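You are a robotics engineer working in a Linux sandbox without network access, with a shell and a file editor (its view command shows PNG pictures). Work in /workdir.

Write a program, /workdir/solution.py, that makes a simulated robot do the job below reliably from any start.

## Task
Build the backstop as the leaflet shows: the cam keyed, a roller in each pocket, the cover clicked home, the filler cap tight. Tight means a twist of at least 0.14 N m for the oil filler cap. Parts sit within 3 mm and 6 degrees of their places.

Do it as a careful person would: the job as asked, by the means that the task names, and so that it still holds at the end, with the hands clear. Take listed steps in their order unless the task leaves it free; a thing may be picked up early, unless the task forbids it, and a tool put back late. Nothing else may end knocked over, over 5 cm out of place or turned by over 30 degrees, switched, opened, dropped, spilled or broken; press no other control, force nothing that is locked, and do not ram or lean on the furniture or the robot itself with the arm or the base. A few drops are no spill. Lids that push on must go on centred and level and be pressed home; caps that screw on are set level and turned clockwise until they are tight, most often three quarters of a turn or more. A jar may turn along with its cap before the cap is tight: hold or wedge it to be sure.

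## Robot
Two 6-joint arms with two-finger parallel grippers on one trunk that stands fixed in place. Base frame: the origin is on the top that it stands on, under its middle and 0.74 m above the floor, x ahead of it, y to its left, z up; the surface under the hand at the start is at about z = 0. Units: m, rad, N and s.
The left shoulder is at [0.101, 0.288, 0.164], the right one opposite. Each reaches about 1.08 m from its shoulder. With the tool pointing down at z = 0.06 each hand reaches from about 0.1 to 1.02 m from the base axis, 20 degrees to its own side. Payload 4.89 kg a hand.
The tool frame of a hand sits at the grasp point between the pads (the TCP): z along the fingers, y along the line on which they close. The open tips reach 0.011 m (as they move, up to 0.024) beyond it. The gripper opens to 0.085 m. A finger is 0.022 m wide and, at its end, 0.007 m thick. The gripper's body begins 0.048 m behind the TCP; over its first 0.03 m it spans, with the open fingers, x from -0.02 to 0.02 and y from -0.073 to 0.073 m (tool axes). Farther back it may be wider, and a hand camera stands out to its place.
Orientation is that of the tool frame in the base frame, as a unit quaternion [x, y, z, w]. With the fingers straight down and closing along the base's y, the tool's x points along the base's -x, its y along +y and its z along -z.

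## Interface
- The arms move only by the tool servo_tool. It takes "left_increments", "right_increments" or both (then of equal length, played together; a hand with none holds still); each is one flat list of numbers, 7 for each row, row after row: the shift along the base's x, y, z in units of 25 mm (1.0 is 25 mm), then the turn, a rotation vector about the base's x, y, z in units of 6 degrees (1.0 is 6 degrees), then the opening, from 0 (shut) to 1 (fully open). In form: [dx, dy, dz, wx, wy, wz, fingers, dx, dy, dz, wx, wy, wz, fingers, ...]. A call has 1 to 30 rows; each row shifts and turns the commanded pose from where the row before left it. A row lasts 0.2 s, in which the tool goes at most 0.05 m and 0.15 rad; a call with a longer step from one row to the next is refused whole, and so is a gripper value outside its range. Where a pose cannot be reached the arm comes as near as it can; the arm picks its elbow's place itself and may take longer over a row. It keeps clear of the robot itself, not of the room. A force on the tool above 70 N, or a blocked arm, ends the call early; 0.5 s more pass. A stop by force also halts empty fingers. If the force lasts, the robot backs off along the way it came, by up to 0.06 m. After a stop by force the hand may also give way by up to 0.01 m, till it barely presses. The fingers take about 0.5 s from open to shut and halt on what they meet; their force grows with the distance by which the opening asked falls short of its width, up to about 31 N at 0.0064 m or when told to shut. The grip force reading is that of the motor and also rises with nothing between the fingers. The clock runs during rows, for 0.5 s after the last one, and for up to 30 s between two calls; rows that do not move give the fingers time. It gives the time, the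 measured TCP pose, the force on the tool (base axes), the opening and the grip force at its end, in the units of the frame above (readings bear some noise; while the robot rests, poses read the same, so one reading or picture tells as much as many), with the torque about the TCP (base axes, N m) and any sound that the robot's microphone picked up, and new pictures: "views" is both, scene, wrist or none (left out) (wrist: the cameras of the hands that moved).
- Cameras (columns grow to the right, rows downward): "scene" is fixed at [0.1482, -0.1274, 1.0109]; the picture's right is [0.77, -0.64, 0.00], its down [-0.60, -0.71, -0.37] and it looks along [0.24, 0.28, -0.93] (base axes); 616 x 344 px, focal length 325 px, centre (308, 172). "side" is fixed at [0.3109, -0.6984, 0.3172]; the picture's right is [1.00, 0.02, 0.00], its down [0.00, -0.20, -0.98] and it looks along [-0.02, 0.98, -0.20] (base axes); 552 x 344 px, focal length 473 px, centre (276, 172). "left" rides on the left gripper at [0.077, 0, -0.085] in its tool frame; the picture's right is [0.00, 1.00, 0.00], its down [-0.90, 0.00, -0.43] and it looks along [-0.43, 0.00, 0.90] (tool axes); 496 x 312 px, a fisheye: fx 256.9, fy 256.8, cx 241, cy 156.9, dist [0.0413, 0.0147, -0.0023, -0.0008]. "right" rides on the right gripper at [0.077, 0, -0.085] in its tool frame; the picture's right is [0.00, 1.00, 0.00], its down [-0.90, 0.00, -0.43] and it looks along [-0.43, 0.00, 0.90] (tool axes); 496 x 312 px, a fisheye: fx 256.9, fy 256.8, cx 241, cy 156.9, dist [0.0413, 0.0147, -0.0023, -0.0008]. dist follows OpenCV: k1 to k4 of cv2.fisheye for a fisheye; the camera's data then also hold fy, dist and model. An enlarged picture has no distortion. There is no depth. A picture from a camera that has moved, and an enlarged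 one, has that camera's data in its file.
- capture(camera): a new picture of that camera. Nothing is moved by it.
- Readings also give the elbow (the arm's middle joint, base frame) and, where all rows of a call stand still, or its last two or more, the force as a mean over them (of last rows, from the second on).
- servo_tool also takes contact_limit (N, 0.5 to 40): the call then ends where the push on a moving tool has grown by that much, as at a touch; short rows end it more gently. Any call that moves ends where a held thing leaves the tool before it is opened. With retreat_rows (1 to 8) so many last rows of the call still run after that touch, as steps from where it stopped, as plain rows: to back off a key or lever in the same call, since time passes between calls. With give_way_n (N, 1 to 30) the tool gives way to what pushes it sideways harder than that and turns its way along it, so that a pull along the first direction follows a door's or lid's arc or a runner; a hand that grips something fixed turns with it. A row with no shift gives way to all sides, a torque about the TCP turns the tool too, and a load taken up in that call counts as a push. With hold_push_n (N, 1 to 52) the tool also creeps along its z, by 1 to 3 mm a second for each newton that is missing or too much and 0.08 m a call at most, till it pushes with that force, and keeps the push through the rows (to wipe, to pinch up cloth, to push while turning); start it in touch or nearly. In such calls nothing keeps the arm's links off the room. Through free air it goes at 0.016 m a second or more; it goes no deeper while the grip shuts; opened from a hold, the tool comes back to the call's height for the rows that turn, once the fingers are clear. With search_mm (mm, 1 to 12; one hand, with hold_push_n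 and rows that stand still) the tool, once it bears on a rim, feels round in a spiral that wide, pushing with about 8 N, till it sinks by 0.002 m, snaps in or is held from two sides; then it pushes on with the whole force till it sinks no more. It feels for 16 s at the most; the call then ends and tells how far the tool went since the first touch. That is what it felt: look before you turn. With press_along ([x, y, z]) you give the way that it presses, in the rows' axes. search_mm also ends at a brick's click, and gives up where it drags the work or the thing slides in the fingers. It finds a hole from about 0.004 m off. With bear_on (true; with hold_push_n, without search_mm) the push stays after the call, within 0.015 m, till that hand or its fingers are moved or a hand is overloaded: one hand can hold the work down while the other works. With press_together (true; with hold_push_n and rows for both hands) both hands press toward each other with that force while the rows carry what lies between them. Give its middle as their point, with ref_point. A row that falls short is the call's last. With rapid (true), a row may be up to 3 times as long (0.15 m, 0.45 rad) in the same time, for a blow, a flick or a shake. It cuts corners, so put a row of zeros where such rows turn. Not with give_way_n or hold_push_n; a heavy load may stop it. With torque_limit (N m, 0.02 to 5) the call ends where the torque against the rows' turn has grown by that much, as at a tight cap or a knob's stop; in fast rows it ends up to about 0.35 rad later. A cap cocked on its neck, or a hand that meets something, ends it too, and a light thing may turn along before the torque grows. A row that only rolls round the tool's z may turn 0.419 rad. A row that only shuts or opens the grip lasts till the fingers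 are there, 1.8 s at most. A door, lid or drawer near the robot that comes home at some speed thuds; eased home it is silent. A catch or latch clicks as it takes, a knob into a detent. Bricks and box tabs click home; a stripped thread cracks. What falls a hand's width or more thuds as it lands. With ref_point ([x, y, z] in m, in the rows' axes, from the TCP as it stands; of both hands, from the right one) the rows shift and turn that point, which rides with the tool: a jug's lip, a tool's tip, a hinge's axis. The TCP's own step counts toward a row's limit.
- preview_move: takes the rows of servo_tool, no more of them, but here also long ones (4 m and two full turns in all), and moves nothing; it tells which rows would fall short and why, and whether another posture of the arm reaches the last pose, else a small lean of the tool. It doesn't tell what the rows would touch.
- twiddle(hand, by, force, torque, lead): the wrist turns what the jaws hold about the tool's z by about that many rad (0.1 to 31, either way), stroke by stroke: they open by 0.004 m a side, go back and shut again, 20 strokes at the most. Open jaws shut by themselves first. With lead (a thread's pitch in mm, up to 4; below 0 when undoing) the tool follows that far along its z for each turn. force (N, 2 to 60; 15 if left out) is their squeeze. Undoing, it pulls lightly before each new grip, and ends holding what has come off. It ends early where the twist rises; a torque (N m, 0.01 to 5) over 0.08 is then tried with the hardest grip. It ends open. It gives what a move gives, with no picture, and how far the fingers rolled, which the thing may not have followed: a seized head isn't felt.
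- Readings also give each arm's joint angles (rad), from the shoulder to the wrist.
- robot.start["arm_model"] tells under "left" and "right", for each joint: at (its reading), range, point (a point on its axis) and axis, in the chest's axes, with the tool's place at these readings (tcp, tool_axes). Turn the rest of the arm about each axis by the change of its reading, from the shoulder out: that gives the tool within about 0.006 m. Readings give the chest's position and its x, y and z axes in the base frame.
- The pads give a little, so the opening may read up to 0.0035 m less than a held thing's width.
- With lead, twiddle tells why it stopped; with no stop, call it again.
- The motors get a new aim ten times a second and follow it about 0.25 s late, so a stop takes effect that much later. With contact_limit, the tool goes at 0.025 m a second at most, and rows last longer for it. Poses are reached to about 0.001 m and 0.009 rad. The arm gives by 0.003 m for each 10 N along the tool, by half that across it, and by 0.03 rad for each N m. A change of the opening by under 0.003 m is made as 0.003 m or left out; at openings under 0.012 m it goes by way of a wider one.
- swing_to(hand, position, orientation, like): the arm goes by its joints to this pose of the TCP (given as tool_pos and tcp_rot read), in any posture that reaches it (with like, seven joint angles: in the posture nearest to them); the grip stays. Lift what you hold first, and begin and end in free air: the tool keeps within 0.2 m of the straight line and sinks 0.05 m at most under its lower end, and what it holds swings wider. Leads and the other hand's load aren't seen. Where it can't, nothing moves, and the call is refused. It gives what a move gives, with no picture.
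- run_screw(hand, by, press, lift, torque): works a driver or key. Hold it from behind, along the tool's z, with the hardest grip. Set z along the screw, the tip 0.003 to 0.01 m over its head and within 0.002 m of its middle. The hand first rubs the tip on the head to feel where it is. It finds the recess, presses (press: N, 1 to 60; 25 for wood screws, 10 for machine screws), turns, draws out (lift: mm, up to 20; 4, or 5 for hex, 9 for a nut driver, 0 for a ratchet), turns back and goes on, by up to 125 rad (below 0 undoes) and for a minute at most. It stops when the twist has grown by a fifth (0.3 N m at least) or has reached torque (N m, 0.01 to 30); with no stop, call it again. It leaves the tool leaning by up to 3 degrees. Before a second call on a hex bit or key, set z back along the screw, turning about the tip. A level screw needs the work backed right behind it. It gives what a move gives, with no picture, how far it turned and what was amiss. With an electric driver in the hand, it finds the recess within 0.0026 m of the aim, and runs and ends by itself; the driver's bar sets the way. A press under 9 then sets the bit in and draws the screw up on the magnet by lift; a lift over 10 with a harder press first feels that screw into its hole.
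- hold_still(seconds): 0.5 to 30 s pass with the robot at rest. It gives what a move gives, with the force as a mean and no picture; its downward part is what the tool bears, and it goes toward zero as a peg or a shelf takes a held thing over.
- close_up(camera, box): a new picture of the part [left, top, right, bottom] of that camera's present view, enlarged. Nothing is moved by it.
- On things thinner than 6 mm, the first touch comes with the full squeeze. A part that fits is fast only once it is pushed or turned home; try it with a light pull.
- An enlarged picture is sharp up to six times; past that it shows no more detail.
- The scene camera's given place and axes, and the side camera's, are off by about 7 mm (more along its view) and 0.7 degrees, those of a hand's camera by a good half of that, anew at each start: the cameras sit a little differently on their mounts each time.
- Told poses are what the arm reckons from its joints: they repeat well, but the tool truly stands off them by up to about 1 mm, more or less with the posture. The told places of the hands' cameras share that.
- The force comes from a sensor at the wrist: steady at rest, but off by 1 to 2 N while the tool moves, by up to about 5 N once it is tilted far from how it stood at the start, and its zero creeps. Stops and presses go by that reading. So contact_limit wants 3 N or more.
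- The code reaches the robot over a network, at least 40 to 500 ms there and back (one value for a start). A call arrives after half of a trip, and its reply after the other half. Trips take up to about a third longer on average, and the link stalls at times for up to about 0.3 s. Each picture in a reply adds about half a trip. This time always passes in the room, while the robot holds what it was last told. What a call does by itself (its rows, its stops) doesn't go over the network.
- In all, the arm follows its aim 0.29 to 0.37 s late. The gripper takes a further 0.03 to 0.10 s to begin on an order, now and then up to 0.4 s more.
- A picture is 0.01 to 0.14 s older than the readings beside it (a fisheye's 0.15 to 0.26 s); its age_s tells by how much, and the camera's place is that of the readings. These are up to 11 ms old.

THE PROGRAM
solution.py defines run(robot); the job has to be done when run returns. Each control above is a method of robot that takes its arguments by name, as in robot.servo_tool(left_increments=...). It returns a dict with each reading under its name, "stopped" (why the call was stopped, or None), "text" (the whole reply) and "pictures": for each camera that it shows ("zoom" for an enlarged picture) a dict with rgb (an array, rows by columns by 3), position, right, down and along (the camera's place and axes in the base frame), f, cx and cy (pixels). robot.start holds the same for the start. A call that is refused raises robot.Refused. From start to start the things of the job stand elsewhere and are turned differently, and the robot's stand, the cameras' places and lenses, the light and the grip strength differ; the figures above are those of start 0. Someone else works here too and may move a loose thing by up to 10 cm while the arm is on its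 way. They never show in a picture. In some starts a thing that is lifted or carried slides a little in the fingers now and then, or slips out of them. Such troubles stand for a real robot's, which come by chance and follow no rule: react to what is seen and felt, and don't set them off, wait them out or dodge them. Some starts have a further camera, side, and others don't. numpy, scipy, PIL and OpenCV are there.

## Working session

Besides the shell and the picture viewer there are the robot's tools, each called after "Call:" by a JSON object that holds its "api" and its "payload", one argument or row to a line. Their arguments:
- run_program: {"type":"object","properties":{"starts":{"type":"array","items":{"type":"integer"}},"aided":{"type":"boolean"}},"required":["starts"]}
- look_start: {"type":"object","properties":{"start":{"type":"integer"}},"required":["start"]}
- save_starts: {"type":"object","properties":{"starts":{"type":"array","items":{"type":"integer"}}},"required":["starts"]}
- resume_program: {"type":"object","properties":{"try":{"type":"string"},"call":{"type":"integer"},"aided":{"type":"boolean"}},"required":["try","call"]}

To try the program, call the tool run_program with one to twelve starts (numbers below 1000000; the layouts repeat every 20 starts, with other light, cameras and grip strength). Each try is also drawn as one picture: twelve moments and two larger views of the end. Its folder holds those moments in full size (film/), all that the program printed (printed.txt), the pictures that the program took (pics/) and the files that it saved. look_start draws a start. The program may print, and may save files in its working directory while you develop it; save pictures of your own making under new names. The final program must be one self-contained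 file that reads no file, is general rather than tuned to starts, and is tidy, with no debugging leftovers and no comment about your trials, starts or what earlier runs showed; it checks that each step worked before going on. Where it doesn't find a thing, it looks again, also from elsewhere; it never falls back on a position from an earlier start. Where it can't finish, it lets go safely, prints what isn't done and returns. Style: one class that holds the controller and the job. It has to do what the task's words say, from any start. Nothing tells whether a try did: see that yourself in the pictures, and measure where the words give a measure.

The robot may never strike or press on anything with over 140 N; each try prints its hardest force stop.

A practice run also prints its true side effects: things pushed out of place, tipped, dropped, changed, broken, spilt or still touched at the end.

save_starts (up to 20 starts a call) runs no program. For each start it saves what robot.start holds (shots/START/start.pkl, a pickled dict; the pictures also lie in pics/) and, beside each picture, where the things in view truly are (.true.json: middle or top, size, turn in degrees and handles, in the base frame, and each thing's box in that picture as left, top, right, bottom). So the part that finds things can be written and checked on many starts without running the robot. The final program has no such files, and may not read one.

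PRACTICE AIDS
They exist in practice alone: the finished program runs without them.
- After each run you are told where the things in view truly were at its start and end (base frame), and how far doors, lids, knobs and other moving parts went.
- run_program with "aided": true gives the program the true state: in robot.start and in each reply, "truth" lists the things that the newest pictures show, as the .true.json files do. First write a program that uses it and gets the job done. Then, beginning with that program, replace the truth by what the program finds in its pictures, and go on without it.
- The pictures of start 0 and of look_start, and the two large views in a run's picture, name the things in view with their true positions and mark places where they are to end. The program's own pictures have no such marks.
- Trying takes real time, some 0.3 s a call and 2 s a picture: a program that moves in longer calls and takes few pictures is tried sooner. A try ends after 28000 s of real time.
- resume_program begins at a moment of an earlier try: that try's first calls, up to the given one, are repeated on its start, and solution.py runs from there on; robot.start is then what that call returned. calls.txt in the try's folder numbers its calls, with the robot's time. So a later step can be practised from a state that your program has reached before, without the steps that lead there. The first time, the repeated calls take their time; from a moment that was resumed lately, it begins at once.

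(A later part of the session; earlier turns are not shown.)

View /workdir/pics/m1.png

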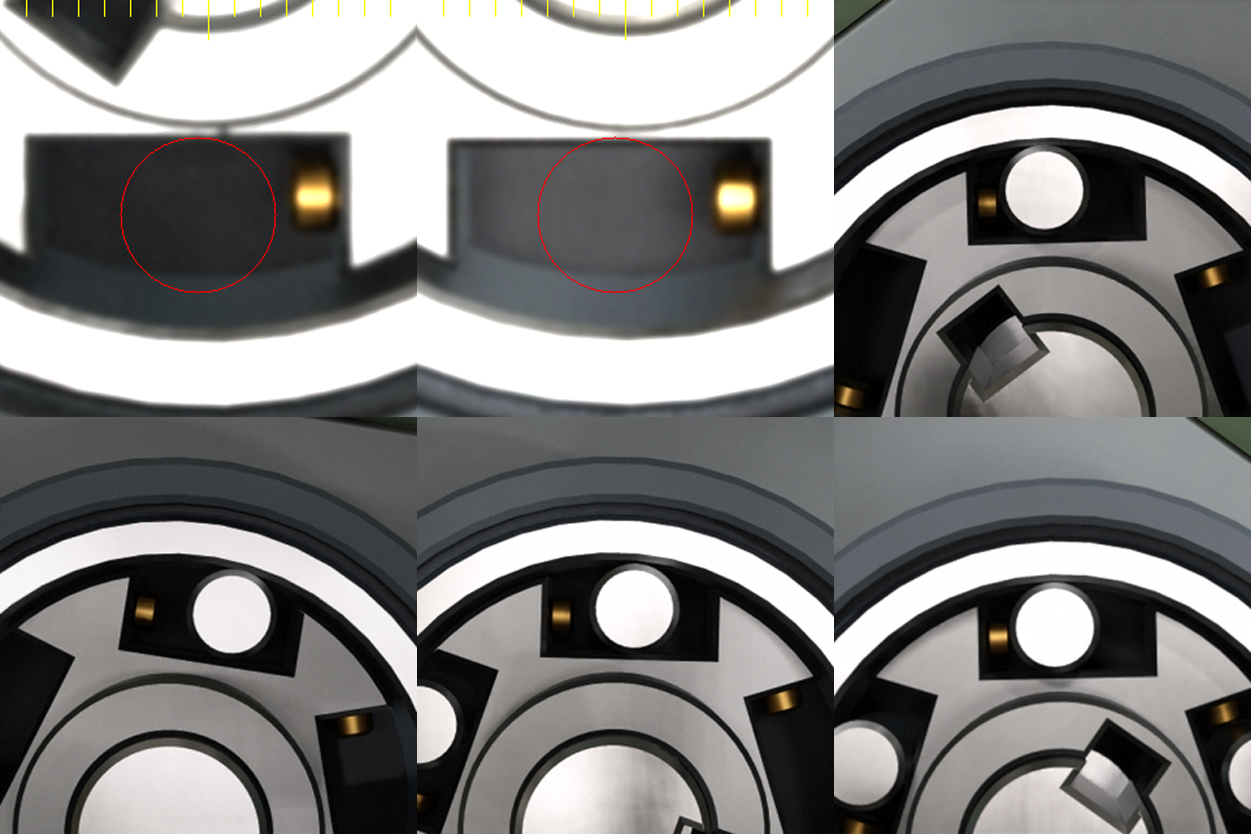

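```bash
cd /workdir/dev; wc -l main.py; sed -n 1,420p main.py
```

```text
1199 main.py
"""Build the backstop: star cam, shaft key, five rollers, cover and oil filler cap.

Places on the bench are complex numbers x + iy in the base frame, heights count from the mat,
lengths are in metres and angles in degrees. Everything is found with the hand cameras, which are
first calibrated on the empty housing.
"""
from collections import namedtuple
from contextlib import suppress
from itertools import compress, islice, product
from types import SimpleNamespace

import cv2
import numpy as np
from scipy import ndimage
from scipy.optimize import least_squares
from scipy.spatial.transform import Rotation

MM = 0.001

# At yaw 0 the camera is on the -x side and the fingers close along y. A tilt turns the tool about
# the closing line; a positive one raises the camera.
Pose = namedtuple("Pose", "at z yaw tilt", defaults=(0.0,))

# A held part is upright when the tool has this tilt; its foot is then so far ahead of the TCP (away
# from the camera) and so far below it.
Hold = namedtuple("Hold", "ahead below tilt")


def turn(angle):
    """The unit vector at this angle; a product with it turns a place by the angle."""
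    return np.exp(1j * np.radians(angle))


def wrap(angle, around=0.0, period=360.0):
    """The equivalent angle that lies nearest to `around`."""
    return (angle - around + period / 2) % period - period / 2 + around


def xyz(at, z):
    return np.stack(np.broadcast_arrays(np.real(at), np.imag(at), np.real(z)), axis=-1)


def orientation(pose):
    return Rotation.from_euler("ZY", [pose.yaw, pose.tilt + 180], degrees=True)


def holding(hold, at, foot, yaw):
    """The pose at which a held part stands upright with its foot at this place and height."""
    return Pose(at - hold.ahead * turn(yaw), foot + hold.below, yaw, hold.tilt)


# An outline is an array of edge points, one (place, normal, height) to a row, given here in mm.
def arc(radius, z, count=48, first=0.0, last=360.0):
    normals = turn(first + (np.arange(count) + 0.5) / count * (last - first))
    return np.c_[radius * MM * normals, normals, np.full(count, z * MM)]


def lines(corners, z, count=6):
    along = (np.arange(count) + 0.5) / count
    return np.vstack([np.c_[(a + (b - a) * along) * MM, np.full(count, 1j * (a - b) / abs(a - b)),
                            np.full(count, z * MM)] for a, b in zip(corners, corners[1:])])


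def square(half, z, count=6):
    return lines([half * (1 + 1j) * 1j ** k for k in range(5)], z, count)


def turned(outline, angle):
    return outline * [turn(angle), turn(angle), 1]


class BackstopBuilder:
    class OutOfReach(RuntimeError):
        """The arm has no way to a pose."""

    class Dropped(RuntimeError):
        """A part has slipped out of the fingers."""

    # The robot.
    FULL_OPENING = 85 * MM
    CAMERA_PITCH = 25.4          # the tilt at which the hand camera looks straight down
    LEAST_SHIFT = 1.5 * MM       # the arm doesn't follow a shorter move
    YAW_RANGE = 160.0            # each way from the middle of the last joint
    STIFFNESS = 2700.0           # of the arm along the tool, in N/m
    CELL = 2 * MM                # of the map of the bench
    MAP_CORNER, MAP_SHAPE = -0.1 - 0.7j, (450, 700)

    # The housing, with the angles counted from the keyway.
    RACE = np.vstack([arc(35.9, 44.5, 60), arc(40.2, 44.5, 60)])
    HOUSING = np.vstack([RACE, arc(11.35, 56, 40)])
    SHAFT_KEYWAY = lines([10.0 + 5.1j, 7.1 + 5.1j, 7.1 - 5.1j, 10.0 - 5.1j], 56)
    KEY_SEAT = 12.2 * MM
    POCKETS = (36, 108, 180, 252, 324)
    ROLLER_SEAT = (28.55 - 0.8j) * MM
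    TIGHT = 0.14                 # the twist asked for the cap, in N m

    # The parts as seen from above.
    CAM_HUB = np.vstack([arc(19.3, 34), arc(13.3, 34, 40, 25, 335)])
    CAM_KEYWAY = lines([13 - 4.9j, 17.4 - 4.9j, 17.4 + 4.9j, 13 + 4.9j], 34, 8)
    CAM_LOBE = np.vstack([lines([22.5 - 13.5j, 30 - 13.5j], 18), lines([22.5 + 10.9j, 31 + 10.9j], 18),
                          arc(33.7, 18, 6, 21, 46)])
    CAM = np.vstack([CAM_HUB, CAM_KEYWAY, *map(turned, [CAM_LOBE] * 5, POCKETS)])
    COVER = np.vstack([arc(6.3, 27, 24), arc(25.6, 27), arc(41.9, 7)])
    KEY_BLOCK = np.vstack([square(19, 16, 10), arc(6.7, 16, 16)])
    KEY_TOP = square(3.5, 40, 8)
    ROLLER_TOP = arc(5.2, 26, 32)

    # width: where the fingers take it; span: the most that they have to span if it has fallen; play: how
    # much wider they open; radius: of its footprint; middle: the height of its widest part's middle;
    # hold: how it is taken when it stands. A roller is taken with the fingers' corners, which fit
    # between the cam's hub and the rim.
    PARTS = {name: SimpleNamespace(width=width * MM, span=span * MM, play=play * MM, radius=radius * MM,
                                   middle=middle * MM, hold=Hold(ahead * MM, below * MM, tilt))
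             for name, width, span, play, radius, middle, (ahead, below, tilt) in (
                 ("cam", 40, 48, 14, 35, 9, (0, 43, 0)),
                 ("key", 8, 36, 12, 6, 18, (0, 51, 0)),
                 ("roller", 12, 28, 10, 6, 13, (-4, 45.4, 30)),
                 ("cover", 53, 60, 15, 42, 4, (0, 33, 0)),
                 ("cap", 29, 32, 12, 15, 16, (0, 35, 0)))}

    def __init__(self, robot):
        self.robot = robot
        self.state = robot.start
        self.arms = [self.make_arm("left", 1), self.make_arm("right", -1)]
        self.free = np.zeros(self.MAP_SHAPE, bool)        # cells last seen to be bare mat
        self.mat = self.free.copy()                       # cells ever seen to be bare mat
        self.leaflet = np.full(self.MAP_SHAPE[1], 0.6)    # x of the leaflet's foot for each y
        self.housing = None
        self.keyway = None
        self.stack = 56 * MM                              # the height of the assembly so far
        self.pockets = list(self.POCKETS)                 # those that are still empty
        self.first_views = {}                             # the wide pictures before any work
        self.sightings = []                               # where parts may be
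        self.misses = []                                  # the place and yaw of each failed grasp
        self.at_work = self.arms[0]
        self.latched = False                              # whether the cover was last heard to click home

    def make_arm(self, name, side):
        camera = self.state["pictures"][name]
        axes = np.array([camera["right"], camera["down"], camera["along"]])
        mount = axes @ (camera["position"] - self.state[name + "_tool_pos"])
        arm = SimpleNamespace(name=name, side=side, lens=camera, mount=np.r_[mount, 0, 0, 0],
                              base=complex(*self.state["arm_model"][name]["point"][0][:2]),
                              opening=self.FULL_OPENING, floor=0.0, housing=None, mat=None,
                              load=None, stowed=False)
        self.take_readings(arm)
        return arm

    # ------------------------------------------------------------------ moving

    def call(self, control, **arguments):
        """Use one of the robot's controls, and listen for the cover's catch."""
        self.state = control(**arguments)
        heard = self.state["text"].partition("heard:")[2]
        if "snap" in heard or "pop" in heard:
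            self.latched = heard.rfind("snap") > heard.rfind("pop")

    def reading(self, arm, name):
        return np.array(self.state[f"{arm.name}_{name}"])

    def heading(self, arm, at):
        """The yaw at which the last joint is in its middle when the tool is over this place."""
        reach = at - arm.base
        return np.degrees(np.angle(reach) + arm.side * np.arcsin(min(1.0, 0.133 / abs(reach))))

    def measured(self, arm):
        x, y, z = self.reading(arm, "tool_pos")
        axes = Rotation.from_quat(self.reading(arm, "tcp_rot")).as_matrix()
        yaw = wrap(np.degrees(np.arctan2(-axes[0, 1], axes[1, 1])), self.heading(arm, x + 1j * y))
        return Pose(x + 1j * y, z - arm.floor, yaw, np.degrees(np.arctan2(axes[2, 0], -axes[2, 2])))

    def take_readings(self, arm):
        """Take the measured pose as the commanded one, as the robot does after a stop."""
        arm.pose = self.measured(arm)
        arm.aim = self.reading(arm, "tool_pos"), Rotation.from_quat(self.reading(arm, "tcp_rot"))

    @staticmethod
    def between(start, goal, step, swing):
        """Poses on the straight way to the goal, at most `step` metres and `swing` degrees apart."""
        way = np.hypot(abs(goal.at - start.at), goal.z - start.z) / step
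        angle = np.hypot(goal.yaw - start.yaw, goal.tilt - start.tilt) / swing
        count = int(max(way, angle)) + 1
        return [Pose(*(a + (b - a) * k / count for a, b in zip(start, goal))) for k in range(1, count + 1)]

    def rows(self, arm, poses):
        """The increments that lead through the poses, and the aim that they leave."""
        position, rotation = arm.aim
        points = np.array([xyz(pose.at, pose.z + arm.floor) for pose in poses])
        if np.linalg.norm(points - position, axis=1).max() < self.LEAST_SHIFT:
            points[:] = position
        rows = []
        for goal in zip(points, map(orientation, poses)):
            rows += [*(goal[0] - position) / 0.025, *(goal[1] * rotation.inv()).as_rotvec(degrees=True) / 6,
                     arm.opening / self.FULL_OPENING]
            position, rotation = goal
        return {arm.name + "_increments": [float(value) for value in rows]}, (position, rotation)

    def move(self, arm, *waypoints, step=0.04, swing=7.0, **limits):
        """Go through the waypoints in straight lines. Tells whether the move was stopped."""
        poses = []
        for start, goal in zip((arm.pose,) + waypoints, waypoints):
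            poses += self.between(start, goal, step, swing)
        for first in range(0, len(poses), 30):
            batch = poses[first:first + 30]
            rows, arm.aim = self.rows(arm, batch)
            arm.pose = batch[-1]
            self.call(self.robot.servo_tool, **rows, **limits)
            if self.state["stopped"]:
                self.take_readings(arm)
            if arm.load and self.reading(arm, "opening") < arm.load.least:
                arm.load = None
                self.shift(arm, rise=0.03)
                raise self.Dropped("a part slipped out of the fingers")
            if self.state["stopped"]:
                return True
        return False

    def shift(self, arm, rise=0.0, yaw=0.0, **options):
        return self.move(arm, arm.pose._replace(z=arm.pose.z + rise, yaw=arm.pose.yaw + yaw), **options)

    def grip(self, arm, opening):
        arm.opening = opening
        self.move(arm, arm.pose)

    @staticmethod
    def finger_reach(opening):
        """How far the fingertips lie beyond the TCP."""
        return np.interp(opening, [0.012, 0.04, 0.052, 0.085], [0.024, 0.0223, 0.0203, 0.011])

    def settle(self, arm):
        """Wait till the hand is at rest in free air, and make sure that it is where it was sent."""
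        for _ in range(5):
            before = self.reading(arm, "tool_pos")
            self.call(self.robot.hold_still, seconds=0.5)
            if np.linalg.norm(self.reading(arm, "tool_pos") - before) < 0.4 * MM:
                break
        if np.linalg.norm(self.reading(arm, "tool_pos") - arm.aim[0]) > 4 * MM:
            self.take_readings(arm)
            raise RuntimeError(f"the {arm.name} arm fell short")
        self.trim(arm, 0.3)

    def trim(self, arm, gain):
        """Have the next move make up for a part of the hand's present miss. Gives the level miss."""
        position, rotation = arm.aim
        miss = self.reading(arm, "tool_pos") - position
        twist = (Rotation.from_quat(self.reading(arm, "tcp_rot")) * rotation.inv()).as_rotvec()
        arm.aim = position + gain * miss, Rotation.from_rotvec(gain * twist) * rotation
        return np.hypot(*miss[:2])

    def approach(self, arm, goal):
        """Come down to the goal in short steps, each of which corrects the one before."""
        steps = [goal._replace(z=goal.z + rise * MM) for rise in (8, 6, 4, 2, 0)]
        self.travel(arm, steps[0])
        for pose in steps[1:]:
            self.move(arm, pose, pose)
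            if self.trim(arm, 0.6) < 0.3 * MM:
                break

    def lower(self, arm, z, force):
        """Go down to this height unless something bears first. Gives the height reached."""
        goal = arm.pose._replace(z=z)
        if self.move(arm, goal, step=4 * MM, contact_limit=force):
            arm.pose = goal._replace(z=arm.pose.z)
            arm.aim = xyz(goal.at, arm.pose.z + arm.floor), orientation(goal)
        return self.measured(arm).z

    # ------------------------------------------------------------------ planning

    def cells(self, at):
        index = (at - self.MAP_CORNER) / self.CELL
        return (np.clip(np.rint(index.real), 0, self.MAP_SHAPE[0] - 1).astype(int),
                np.clip(np.rint(index.imag), 0, self.MAP_SHAPE[1] - 1).astype(int))

    def places(self):
        rows, columns = np.indices(self.MAP_SHAPE)
        return self.MAP_CORNER + (rows + 1j * columns) * self.CELL

    def hand_balls(self, arm, pose, opening):
        """The hand, its load and the wrist at this pose as balls: centres and radii."""
        half, tip = opening / 2, self.finger_reach(opening)
        fingers = [(0.007, half + 0.004, tip - 0.004, 0.004), (0.005, half + 0.007, tip - 0.018, 0.007),
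                   (0.004, half + 0.011, tip - 0.040, 0.012), (0.005, min(half + 0.03, 0.058), -0.05, 0.015),
                   (0.005, 0.055, -0.08, 0.016)]
        balls = [(a * x, b * y, z, r) for x, y, z, r in fingers for a in (-1, 0, 1) for b in (-1, 1)]
        balls += [(0, 0, z, 0.042) for z in (-0.11, -0.14, -0.17)]
        balls += [(0.078, 0, -0.1, 0.023), (0, 0, -0.21, 0.055), (0, 0, -0.25, 0.06)]
        if arm.load:
            ahead, below, tilt = arm.load.hold
            foot = xyz(ahead + arm.load.radius * turn(np.arange(8) * 45), -below)
            balls += [(*edge, 0) for edge in orientation(Pose(0, 0, 0, tilt)).inv().apply(foot)]
        balls = np.array(balls)
        rotation = orientation(pose)
        centres = xyz(pose.at, pose.z) + rotation.apply(balls[:, :3])
        wrist = xyz(pose.at, pose.z) + rotation.apply([0, 0, -0.242])
        across = xyz(1j * turn(self.heading(arm, complex(*wrist[:2]))), 0)
        back = np.cross(across, rotation.apply([0, 0, 1]))
        joint = wrist + 0.1 * back / np.linalg.norm(back)
        return np.vstack([centres, joint, joint + 0.133 * arm.side * across]), np.r_[balls[:, 3], 0.055, 0.06]

    def clearance(self, arm, pose, opening, room=None, fingers=True):
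        """How far the hand stays from everything. `room` maps the distance to the things on the
        mat; without it the whole bench counts as covered."""
        def gap(beside, above):
            return np.where((beside > 0) & (above > 0), np.hypot(beside, above), np.maximum(beside, above))

        centres, radii = self.hand_balls(arm, pose, opening)
        at, z = centres[:, 0] + 1j * centres[:, 1], centres[:, 2]
        cells = self.cells(at)
        gaps = [gap(-1.0 if room is None else room[cells], z - 0.04),
                gap(abs(at) - 0.07, z - 0.11),
                np.where(radii > 0.02, z, 1.0),
                np.maximum(z * turn(60).real - (at.real - self.leaflet[cells[1]]) * turn(60).imag, z - 0.27)]
        if self.housing is not None:
            gaps.append(gap(abs(at - self.housing) - 0.049, z - self.stack))
        return (np.min(gaps, axis=0) - radii)[fingers | (radii > 0.012)].min()

    def ground(self, at):
        """The height of the assembly, the housing's plate, the racks or the mat at these places."""
        local = (at - self.housing) / turn(self.keyway) / MM
        local = abs(local.real) + 1j * abs(local.imag)
        rings = (72, 72, 72, 53, 50.5, 10) if self.latched else (60, 52, 44.5, 44.5, 50.5, 10)
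        plate = np.take(rings, np.searchsorted([17, 20.5, 27, 42, 48.5], abs(local))) + 6 * (abs(local - (52 + 58j)) < 7)
        return np.where((local.real < 61) & (local.imag < 67), plate, 16 * ~self.mat[self.cells(at)]) * MM

    def room(self, ignore=False):
        """The distance of each cell from the nearest thing, negative inside of things."""
        free = self.free | ignore
        return (ndimage.distance_transform_edt(free) - ndimage.distance_transform_edt(~free)) * self.CELL

    def route(self, arm, goal):
        """Waypoints to the goal: up as far as needed, across around the arm's own base, down."""
        start = arm.pose
        nearest = min(0.3, abs(start.at - arm.base), abs(goal.at - arm.base))
        way = [start] + self.between(start, goal, 0.079, 27.9)
        way = [pose._replace(at=arm.base + (pose.at - arm.base) * max(1, nearest / abs(pose.at - arm.base)))
               for pose in way]
        for height in np.arange(min(start.z, goal.z), 0.4, 0.01):
            lifted = [pose._replace(z=max(pose.z, height)) for pose in way]
            if all(self.clearance(arm, pose, arm.opening) > 0.008 for pose in lifted):
                return lifted[:1] * 2 + lifted[1:] + lifted[-1:] + [goal]
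        return [pose._replace(z=max(pose.z, 0.4)) for pose in way] + [goal]

    def travel(self, arm, goal):
        if self.move(arm, *self.route(arm, goal), step=0.027 if arm.load else 0.04):
            raise RuntimeError(f"the {arm.name} arm was stopped on its way")
        self.settle(arm)

    def reachable(self, arm, poses):
        way = self.route(arm, poses[0])[1:] + list(poses[1:])
        reply = self.robot.preview_move(**self.rows(arm, way[-30:])[0])
        return "fall short" not in reply["text"]

    def yaws(self, arm, at, step=7.5):
        return self.heading(arm, at) + np.arange(-self.YAW_RANGE, self.YAW_RANGE + 1, step)

    def first_reachable(self, arm, options):
        """Of several lists of poses, the first that the arm can follow."""
        refused = []
        for poses in options:
            if all(abs(poses[0].yaw - other.yaw) + abs(poses[0].tilt - other.tilt) > 40 for other in refused):
                if self.reachable(arm, poses):
                    return poses
                refused.append(poses[0])
        raise self.OutOfReach(f"the {arm.name} arm can't get there")

    def choose(self, arm, options, opening, enough, room=None):
        """The reachable option whose last pose has most clearance (more than `enough` doesn't count),
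        then least turning."""
        def cost(poses):
            return 1e-6 * abs(poses[0].yaw - arm.pose.yaw) - min(enough, self.clearance(arm, poses[-1], opening, room))

        return self.first_reachable(arm, sorted(options, key=cost))

    def park(self, arm, stowed=False):
        """Put the arm to its side; stowed, it is swung back, so that its shoulder clears the mat."""
        rest = Pose(arm.base + 0.37 * turn(12 * arm.side), 0.36, 0.0)
        swing = [Pose(arm.base + 0.35 * turn(angle * arm.side), 0.67, angle * arm.side)
                 for angle in range(12, 150, 16)]
        if arm.stowed and not stowed:
            self.move(arm, *swing[::-1], rest, step=0.045, swing=8.1)
        elif not arm.stowed:
            if abs(arm.pose.at - rest.at) > 0.01 or abs(arm.pose.z - rest.z) > 0.01:
                self.travel(arm, rest)
            if stowed:
                self.move(arm, *swing, step=0.045, swing=8.1)
        arm.stowed = stowed

    def make_way(self, arm, at):
        """Get the other arm out of the way of work at this place."""
        self.at_work, other = arm, self.arms[arm is self.arms[0]]
        if not other.stowed:
            self.park(other, stowed=abs(at - other.base) < 0.38)
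        if arm.stowed:
            self.park(arm)

    def arms_for(self, at):
        """The arms that may reach this place, the better one first."""
        able = [arm for arm in self.arms if 0.2 < abs(at - arm.base) < 0.9]
        return sorted(able, key=lambda arm: abs(at - arm.base) + (abs(at - arm.base) < 0.255))

    # ------------------------------------------------------------------ seeing

    def camera_pose(self, arm, at, z, yaw, lean=0.0):
        """The pose that puts the camera here, its view leaning forward by `lean` from straight down."""
        x, y, height = xyz(at, z) - arm.mount[:3] @ self.camera_axes(yaw, lean)
        return Pose(x + 1j * y, height, yaw, self.CAMERA_PITCH - lean)

    @staticmethod
    def camera_axes(yaw, lean):
        return orientation(Pose(0, 0, yaw, -lean)).apply([[0, 1, 0], [-1, 0, 0], [0, 0, 1]])

    def picture(self, arm, at, z, half):
        """An enlarged picture of what lies within `half` of this point."""
        pose, lens = self.measured(arm), arm.lens
        axes = self.camera_axes(pose.yaw, self.CAMERA_PITCH - pose.tilt)
        ray = axes @ (xyz(at, z) - xyz(pose.at, pose.z)) - arm.mount[:3]
        angle = np.arctan2(np.hypot(*ray[:2]), ray[2])
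        offset = lens["f"] * angle * (1 + lens["dist"][0] * angle ** 2) * np.exp(1j * np.arctan2(ray[1], ray[0]))
        size = int(lens["f"] * np.arctan(half / np.linalg.norm(ray)))
        height, width = lens["rgb"].shape[:2]
```

```bash
cd /workdir/dev; sed -n 420,800p main.py
```

```text
        height, width = lens["rgb"].shape[:2]
        u = int(np.clip(lens["cx"] + offset.real, size, width - size))
        v = int(np.clip(lens["cy"] + offset.imag, size, height - size))
        shot = self.robot.close_up(camera=arm.name, box=[u - size, v - size, u + size, v + size])["pictures"]["zoom"]
        return self.make_view(arm, shot, self.reading(arm, "tool_pos"), at)

    @staticmethod
    def make_view(arm, shot, tool, at):
        rgb = shot["rgb"].astype(np.float32)
        logs = np.log(cv2.GaussianBlur(rgb, (0, 0), 1.2) + 6)
        return SimpleNamespace(
            arm=arm, at=at, tool=tool, f=shot["f"], centre=np.array([shot["cx"], shot["cy"]]) - 0.5,
            axes=Rotation.from_matrix([shot["right"], shot["down"], shot["along"]]).as_matrix(),
            image=cv2.GaussianBlur(np.sqrt(rgb + 4), (0, 0), 0.8),
            chroma=logs[..., 1] - logs[..., 0] + 1j * (logs[..., 1] - logs[..., 2]))

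    def look_down(self, arm, at, half):
        """A picture from straight above, past the open fingers."""
        self.grip(arm, max(arm.opening, 0.06))
        options = [[self.camera_pose(arm, at, 0.25, yaw)] for yaw in self.yaws(arm, at, 15)[1:-1]]
        self.travel(arm, self.choose(arm, options, arm.opening, 0.03)[0])
        return self.picture(arm, at, 0.025, half)

    def overview(self, arm):
        """A picture of the housing and its plate, always from the same pose."""
        self.make_way(arm, self.housing)
        self.grip(arm, self.FULL_OPENING)
        self.travel(arm, self.camera_pose(arm, self.housing, 0.27, 90 * arm.side))
        return self.picture(arm, self.housing, 0.03, 0.105)

    @staticmethod
    def project(view, points, mount=None):
        mount = view.arm.mount if mount is None else mount
        rays = (points + [0, 0, view.arm.floor] - view.tool) @ view.axes.T - mount[:3]
        rays = rays @ Rotation.from_rotvec(mount[3:]).as_matrix().T
        return view.centre + view.f * rays[..., :2] / rays[..., 2:]

    def sample(self, view, layer, places, z, outside=None):
        """The values of a layer of the picture at these places, taken to be at this height."""
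        pixels = self.project(view, xyz(np.atleast_2d(places), z)).astype(np.float32)
        border = cv2.BORDER_REPLICATE if outside is None else cv2.BORDER_CONSTANT
        return cv2.remap(layer.astype(np.float32), pixels[..., 0], pixels[..., 1], cv2.INTER_LINEAR,
                         borderMode=border, borderValue=outside or 0)

    @staticmethod
    def grid(at, count, step):
        ticks = np.arange(-count, count + 1) * step
        return at + ticks[:, None] + 1j * ticks

    @staticmethod
    def is_mat(view):
        relative = view.chroma / view.arm.mat
        return (relative.real > 0.55) & (relative.real < 1.9) & (abs(relative.imag) < 0.45)

    def mat_around(self, view, at, radius, z):
        """The share of a ring round this place that shows bare mat."""
        return self.sample(view, self.is_mat(view), at + radius * turn(np.arange(36) * 10), z, 0).mean()

    def matches(self, view, outline, at, half, step, least, angles=(0,)):
        """Where edges in the picture run along the outline: (share, place, angle), best first."""
        margin, count = int(abs(outline[:, 0]).max() / step) + 2, int(half / step)
        scores = 0
        for z in np.unique(outline[:, 2]):
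            image = self.sample(view, view.image, self.grid(at, count + margin, step), z)
            slopes = (cv2.Sobel(image, cv2.CV_32F, 0, 1) + 1j * cv2.Sobel(image, cv2.CV_32F, 1, 0)) / 8
            edges = (slopes ** 2).mean(axis=2)          # squared, so dark on light counts as light on dark
            edges /= abs(edges) + max(0.01, 6 * np.median(abs(edges)))
            edges = cv2.GaussianBlur(np.dstack([edges.real, edges.imag]).astype(np.float32), (0, 0), 0.7)
            level = []
            for angle in angles:
                places, normals, _ = turned(outline[outline[:, 2] == z], angle).T
                pattern = np.zeros((2 * margin + 1, 2 * margin + 1, 2), np.float32)
                cells = tuple(np.rint(xyz(places, 0).T[:2] / step).astype(int) + margin)
                np.add.at(pattern, cells, xyz(normals ** 2, 0)[:, :2])
                level.append(cv2.matchTemplate(edges, pattern, cv2.TM_CCORR))
            scores = scores + np.array(level) / len(outline)
        best, places = scores.max(axis=0), self.grid(at, count, step)
        peaks = (best == ndimage.maximum_filter(best, int(0.012 / step))) & (best > least)
        found = zip(best[peaks], places[peaks], np.array(angles)[scores.argmax(axis=0)][peaks])
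        return sorted(found, key=lambda match: -match[0])

    def find_edges(self, view, places, normals, heights, reach):
        """The strongest edge within `reach` pixels of each point: its pixel and the outline's
        normal there, which is zero where no edge was found."""
        pixels = self.project(view, xyz(places, heights))
        along = self.project(view, xyz(places + 0.1j * MM * normals, heights)) - pixels
        across = along[:, ::-1] * [1, -1] / np.linalg.norm(along, axis=1)[:, None]
        steps = np.arange(-reach - 1, reach + 1.1, 0.5)
        u, v = (pixels[:, None] + across[:, None] * steps[:, None]).transpose(2, 0, 1)
        profile = np.array([ndimage.map_coordinates(view.image[..., k], [v, u], order=1, mode="nearest")
                            for k in range(3)])
        slope = np.sqrt(((profile[..., 2:] - profile[..., :-2]) ** 2).mean(axis=0))
        peak = slope[:, 1:-1].argmax(axis=1) + 1
        before, top, after = (slope[np.arange(len(peak)), peak + k] for k in (-1, 0, 1))
        offset = steps[peak + 1] + np.clip(0.25 * (before - after) / np.minimum(before - 2 * top + after, -1e-9),
                                           -0.5, 0.5)
        found = (top > 0.2) & (top >= before) & (top >= after)
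        return pixels + across * offset[:, None], across * found[:, None]

    def fit(self, view, outline, at, angle=0.0):
        """Refine a match on the edges: the place, the angle, and the share of points that fit."""
        places, normals, heights = outline.T
        guess = np.array([at.real, at.imag, angle])

        def laid(x):
            return complex(*x[:2]) + places * turn(x[2])

        def misses(x):
            return ((self.project(view, xyz(laid(x), heights)) - pixels) * across).sum(axis=1)

        for reach in (4, 2.5, 1.5):
            pixels, across = self.find_edges(view, laid(guess), normals * turn(guess[2]), heights, reach)
            guess = least_squares(lambda x: np.r_[misses(x), (x - guess) * [10, 10, 0.2]], guess,
                                  loss="soft_l1", f_scale=0.5, x_scale=[MM, MM, 2]).x
        return complex(*guess[:2]), guess[2], np.mean(across.any(axis=1) & (abs(misses(guess)) < 1.2))

    def calibrate(self, arm):
        """Find how the camera really sits on this hand, and where this arm finds the housing."""
        self.make_way(arm, self.housing)
        views = []
        for yaw, lean, aside in ((90, 0, 0), (90, 20, -0.06), (0, 0, 0.07j), (0, 0, 0), (0, 0, -0.07j),
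                                 (-90, 20, -0.06), (-90, 0, 0)):
            yaw *= arm.side
            x, y, z = xyz(self.housing + aside, 0.045) - 0.205 * self.camera_axes(yaw, lean)[2]
            self.travel(arm, self.camera_pose(arm, x + 1j * y, z, yaw, lean))
            views.append(self.picture(arm, self.housing, 0.045, 0.066))
        self.fit_mount(arm, views)
        return views

    def fit_mount(self, arm, views):
        places, normals, heights = self.HOUSING.T
        rough = [max(((share, at, lift) for lift in np.arange(-12, 13, 3) * MM for share, at, _
                      in self.matches(view, self.HOUSING + [0, 0, lift], self.housing, 0.025, 0.5 * MM, 0.35)),
                     key=lambda match: match[0], default=None) for view in views]
        seen = [self.project(view, xyz(match[1] + places, heights + match[2]))
                for view, match in zip(views, rough) if match]
        views = [view for view, match in zip(views, rough) if match]
        if len(views) < 5:
            raise RuntimeError("the housing can't be made out")
        start = np.r_[arm.mount, self.housing.real, self.housing.imag, 0]

        def pixels(view, x):
            return self.project(view, xyz(complex(*x[6:8]) + places, heights + x[8]), x[:6])

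        def solve(misses, guess):
            weights = np.array([100] * 3 + [300] * 3 + [0, 0, 1000])
            return least_squares(lambda x: np.concatenate(misses(x) + [(x - start) * weights]), guess,
                                 loss="soft_l1", f_scale=0.4, x_scale=MM).x

        def edge_misses(x):
            return [((pixels(view, x) - found) * across).sum(axis=1) for view, (found, across) in zip(views, edges)]

        best = solve(lambda x: [(pixels(view, x) - at)[::10].ravel() for view, at in zip(views, seen)], start)
        for reach in (4, 3, 2, 2):
            arm.mount = best[:6]
            edges = [self.find_edges(view, complex(*best[6:8]) + places, normals, heights + best[8], reach)
                     for view in views]
            best = solve(edge_misses, best)
        fitting = [across.any(axis=1) & (abs(miss) < 1.2) for miss, (_, across) in zip(edge_misses(best), edges)]
        if np.mean(fitting) < 0.6:
            raise RuntimeError(f"the {arm.name} camera can't be calibrated")
        arm.mount, arm.housing, arm.floor = best[:6], complex(*best[6:8]), best[8]
        arm.pose = arm.pose._replace(z=arm.pose.z - arm.floor)

    def find_keyway(self, views):
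        """The direction of the shaft's keyway, from the pictures taken straight above it."""
        angles = []
        for view in views:
            found = self.matches(view, self.SHAFT_KEYWAY, view.arm.housing, 0.25 * MM, 0.2 * MM, 0.4, range(0, 360, 2))
            if found:
                outline = np.vstack([self.SHAFT_KEYWAY, arc(11.35, 56, 40, 35, 325)])
                angles.append(self.fit(view, outline, *found[0][1:])[1])
        if not angles:
            raise RuntimeError("the shaft's keyway can't be made out")
        middle = min(angles, key=lambda angle: abs(wrap(np.array(angles) - angle)).sum())
        return np.median(wrap(np.array(angles), middle))

    # ------------------------------------------------------------------ finding the parts

    def update_map(self, view):
        mat = self.sample(view, self.is_mat(view), self.places(), 0.02, outside=-9)
        self.free = np.where(mat < 0, self.free, mat > 0.5)
        self.mat |= mat > 0.5

    def small_things(self, view, half):
        """Things as thin as a roller or the key, even where they touch larger ones:
        (place, length, direction)."""
        step = 0.5 * MM
        places = self.grid(view.at, int(half / step), step)
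        mat = self.sample(view, self.is_mat(view), places, 0.012, outside=-9)
        solid = (mat < 0.5).astype(np.uint8)

        def opened(mask, size):
            return cv2.morphologyEx(mask, cv2.MORPH_OPEN, cv2.getStructuringElement(cv2.MORPH_ELLIPSE, (size, size)))

        thick = cv2.morphologyEx(opened(solid, 33) | (mat < 0), cv2.MORPH_CLOSE, np.ones((9, 9), np.uint8))
        labels, count = ndimage.label(opened(solid & ~cv2.dilate(thick, np.ones((3, 3), np.uint8)), 9))
        things = []
        for label in range(1, count + 1):
            points = places[labels == label]
            direction = np.angle(np.sum((points - points.mean()) ** 2), deg=True) / 2
            local = (points - points.mean()) / turn(direction)
            length, width = np.ptp(local.real), np.ptp(local.imag)
            at = points.mean() + (local.real.max() + local.real.min()) / 2 * turn(direction)
            if 5.5 * MM < length < 42 * MM and width < 14 * MM and self.mat_around(
                    view, at, length / 2 + 4 * MM, 0.012) > 0.45:
                things.append((at, length, direction))
        return things

    def red_things(self, view, half):
        """Red patches of the cap's size that lie on the mat: their places and their points."""
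        step = 0.4 * MM
        places = self.grid(view.at, int(half / step), step)
        red = self.sample(view, view.chroma.real, places, 0.022, outside=0) < -0.3
        labels, count = ndimage.label(ndimage.binary_fill_holes(red))
        things = []
        for label in range(1, count + 1):
            patch = labels == label
            at = places[patch].mean()
            if (300 < patch.sum() * (step / MM) ** 2 < 1100 and abs(places[patch] - at).max() < 26 * MM
                    and self.mat_around(view, at, 21 * MM, 0.022) > 0.3):
                things.append((at, places[patch], places[patch & ~red]))
        return things

    def strays(self, name, before, after, half):
        """What has turned up between two pictures from one pose and may be this part, the plainest
        first: the places that each covers."""
        part, step, level = self.PARTS[name], 0.7 * MM, 0.03
        places = self.grid(after.at, int(half / step), step)
        old, new = (np.maximum(1, self.sample(view, view.image, places, level, outside=0)) for view in (before, after))
        dimmer = np.minimum(old, new).max(axis=2)
        was_mat, mat = (self.sample(view, self.is_mat(view), places, level) > 0.5 for view in (before, after))
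        mat &= self.ground(places) == 0
        telling = ndimage.binary_erosion(dimmer > 1, iterations=3) & (dimmer < 15) & (was_mat | ~mat)
        old *= cv2.medianBlur(np.uint8(np.clip(100 * (new / old).mean(axis=2), 0, 255)), 101)[..., None] / 100
        change = np.maximum(new - cv2.dilate(old, None), cv2.erode(old, None) - new).max(axis=2) * telling
        changed = ndimage.binary_closing(change > 0.8 + 0.7 * mat, iterations=2 + int(part.radius / (5 * MM)))
        labels, count = ndimage.label(ndimage.binary_opening(ndimage.binary_fill_holes(changed), iterations=3))
        x, y, height = after.tool + after.arm.mount[:3] @ after.axes
        found = []
        for patch in (labels == label for label in range(1, count + 1)):
            if 0.8 < patch.sum() * (step / part.radius) ** 2 < 25:
                for z in np.arange(0.09, 0, -2 * MM):       # along the line of sight, down to where it rests
                    points = complex(x, y) + (places[patch] - complex(x, y)) * (height - z) / (height - level)
                    if z < self.ground(points.mean()) + 8 * MM:
                        break
                found.append((len(self.missed(points.mean())), -change[patch].sum(), points))
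        return [points for misses, _, points in sorted(found, key=lambda stray: stray[:2])
                if misses < 4 and self.on_bench(points.mean())]

    def spot(self, view, half=0.2):
        """Note what may be parts in a wide picture."""
        seen = []
        for name, outline, least, radius, angles in (("cam", self.CAM_HUB, 0.6, 39 * MM, (0,)),
                                                     ("cover", self.COVER, 0.55, 46 * MM, (0,)),
                                                     ("key", self.KEY_BLOCK, 0.75, 31 * MM, range(0, 90, 10)),
                                                     ("roller", self.ROLLER_TOP, 0.8, 10 * MM, (0,))):
            seen += [(name, at, share) for share, at, _ in self.matches(view, outline, view.at, half, MM, least, angles)
                     if self.mat_around(view, at, radius, 0.02) > 0.45]
        seen += [("cap", at, 1.0) for at, _, _ in self.red_things(view, half)]
        round_tops = [at for name, at, _ in seen if name == "roller"]
        for at, length, _ in self.small_things(view, half):
            if all(abs(at - top) > 12 * MM for top in round_tops):
                seen += [("roller", at, 0.6 if 10 * MM < length < 15 * MM or 20 * MM < length < 30 * MM else 0.3),
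                         ("key", at, 0.7 if length > 30 * MM else 0.3)]
        for name, at, share in seen:
            if self.on_bench(at):
                self.expect(name, at, share)

    def on_bench(self, at):
        """Whether this place lies on the mat, short of the leaflet and off the robot's own feet."""
        outline = cv2.convexHull(np.float32(np.argwhere(ndimage.binary_erosion(self.free, iterations=3))))
        row, column = self.cells(at)
        return (cv2.pointPolygonTest(outline, (float(row), float(column)), True) > 2
                and at.real < self.leaflet[column] + 0.01
                and abs(at) > 0.07 and all(abs(at - arm.base) > 0.1 for arm in self.arms))

    def expect(self, name, at, share, points=None):
        self.sightings.append(SimpleNamespace(name=name, at=at, share=share, points=points))

    def missed(self, at):
        """The yaws at which a grasp has failed at this place."""
        return [yaw for place, yaw in self.misses if abs(place - at) < 15 * MM]

    def wide_look(self, arm, at, camera, yaw):
        self.make_way(arm, at)
        pose = Pose(camera + 0.033 * turn(yaw), 0.35 - arm.floor, yaw, self.CAMERA_PITCH)
        if not self.reachable(arm, [pose]):
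            return None
        self.grip(arm, self.FULL_OPENING)
        self.travel(arm, pose)
        return self.picture(arm, at, 0.0, 0.185)

    def survey(self, near_bases=False):
        """Wide pictures of the mat. What lies under an arm's shoulder only the other arm sees."""
        views = []
        for arm in self.arms:
            if near_bases:
                tiles = [(0.2 - 0.33j, 0.22 - 0.24j, 0), (0.3, 0.3 + 0.07j, 90), (0.45 + 0.5j, 0.44 + 0.55j, 90)]
            else:
                tiles = [(0.42 + 0.36j, 0.44 + 0.43j, 90), (0.45 + 0.11j, 0.44 + 0.18j, 90), (0.17 + 0.11j, 0.24 + 0.18j, 90)]
            for at, camera, yaw in tiles:
                at, camera = (place if arm.side > 0 else np.conj(place) for place in (at, camera))
                views.append(self.wide_look(arm, at, camera, yaw * arm.side))
        return [view for view in views if view]

    def search(self, name):
        """Sightings of the part, the likeliest first. When they run out it looks over the mat again,
        also for anything new, then from other places, and at last at whatever is faintly like the part."""
        for least, near_bases in product((0.5, 0.0), (None, False, True, False)):
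            for view in [] if near_bases is None else self.survey(near_bases):
                self.update_map(view)
                self.spot(view)
                for points in self.strays(name, self.first_views.get((view.arm.name, view.at), view), view, 0.2):
                    if abs(points.mean() - self.housing) > 0.055:
                        self.expect(name, points.mean(), 0.51, points)
            while candidates := [seen for seen in self.sightings if seen.name == name and seen.share > least]:
                best = max(candidates, key=lambda seen: round(seen.share, 1) + 0.01 * seen.at.imag)
                patches = [seen.points for seen in self.forget(name, best.at) if seen.points is not None]
                yield best.at, min(patches, key=len, default=None)

    def forget(self, name, at):
        """Strike out the sightings of the part at this place, and give them."""
        near = [seen.name == name and abs(seen.at - at) < 15 * MM for seen in self.sightings]
        struck = list(compress(self.sightings, near))
        self.sightings = list(compress(self.sightings, np.logical_not(near)))
        return struck

    def measure(self, name, view, half):
        """The part nearest to the middle of a close picture, or None. Its angle is that of the cam's
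        keyway or the key's side; of a part that has tipped over by `tip`, the way its top points. Its
        foot is None if it isn't plain what it stands on."""
        def part(at, angle=0.0, tip=0.0, foot=0.0):
            return SimpleNamespace(name=name, at=at, angle=angle, tip=tip, foot=foot)

        found = []
        if name == "cam":
            for _, at, _ in self.matches(view, self.CAM_HUB, view.at, half, 0.4 * MM, 0.55)[:2]:
                for _, at, angle in self.matches(view, self.CAM, at, MM, 0.4 * MM, 0.55, range(0, 360, 2))[:1]:
                    at, angle, share = self.fit(view, self.CAM, at, angle)
                    if share > 0.6:
                        found.append(part(at, angle))
        elif name == "cover":
            for _, at, _ in self.matches(view, self.COVER, view.at, half, 0.4 * MM, 0.55)[:1]:
                found.append(part(self.fit(view, self.COVER, at)[0]))
        elif name == "cap":
            for at, points, lettering in self.red_things(view, half + 20 * MM):
                spread = np.mean((points - at) ** 2) / np.mean(abs(points - at) ** 2)
                if abs(spread) > 0.2:                   # on its side, with the thread sticking out
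                    axis = 1j * np.sqrt(spread / abs(spread))
                    axis *= -np.sign(np.mean(((points - at) / axis).real ** 3))
                    found.append(part(at + 2 * MM * axis, np.angle(axis, deg=True), 90.0))
                elif len(lettering) > 100:
                    corners = cv2.boxPoints(cv2.minAreaRect(np.float32(xyz(lettering / MM, 0)[:, :2])))
                    offset = complex(*corners.mean(axis=0)) * MM - at
                    found.append(part(at, np.angle(offset, deg=True), 41.0) if abs(offset) > 2.5 * MM else part(at))
                else:                                   # on its head: one tilt brings it as far as its side
                    found.append(part(at, self.heading(view.arm, at) + 90, 100.0))
        else:
            length = 2 * self.PARTS[name].middle
            found = [part(at, direction, 90.0) for at, size, direction in self.small_things(view, half + 25 * MM)
                     if abs(size - length) < 3.5 * MM]
            lying = [other.at for other in found]
            outline, angles = (self.KEY_TOP, range(0, 90, 5)) if name == "key" else (self.ROLLER_TOP, (0,))
            for _, at, angle in self.matches(view, outline, view.at, half, 0.25 * MM, 0.55, angles):
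                at, angle, share = self.fit(view, outline, at, angle)
                on_mat = self.mat_around(view, at, 10 * MM, 0.025) > 0.45
                in_block = name == "key" and self.matches(view, arc(6.7, 16), at, 3 * MM, 0.25 * MM, 0.5)
                least = 0.85 if any(abs(at - other) < length / 2 for other in lying) else 0.65
                if share > least and (on_mat or name == "key"):
                    found.append(part(at, angle, foot=0.0 if on_mat else 4 * MM if in_block else None))
        return min(found, key=lambda part: abs(part.at - view.at), default=None)

    def inspect(self, arm, name, at):
        """Look at a part from straight above it. Gives the part, or None if it isn't there."""
        part = self.PARTS[name]
        self.make_way(arm, at)
        arm.opening = max(part.width + part.play, 0.06)
        for _ in range(3):
            view = self.look_down(arm, at, max(0.05, part.radius + 0.028))
            self.update_map(view)
```

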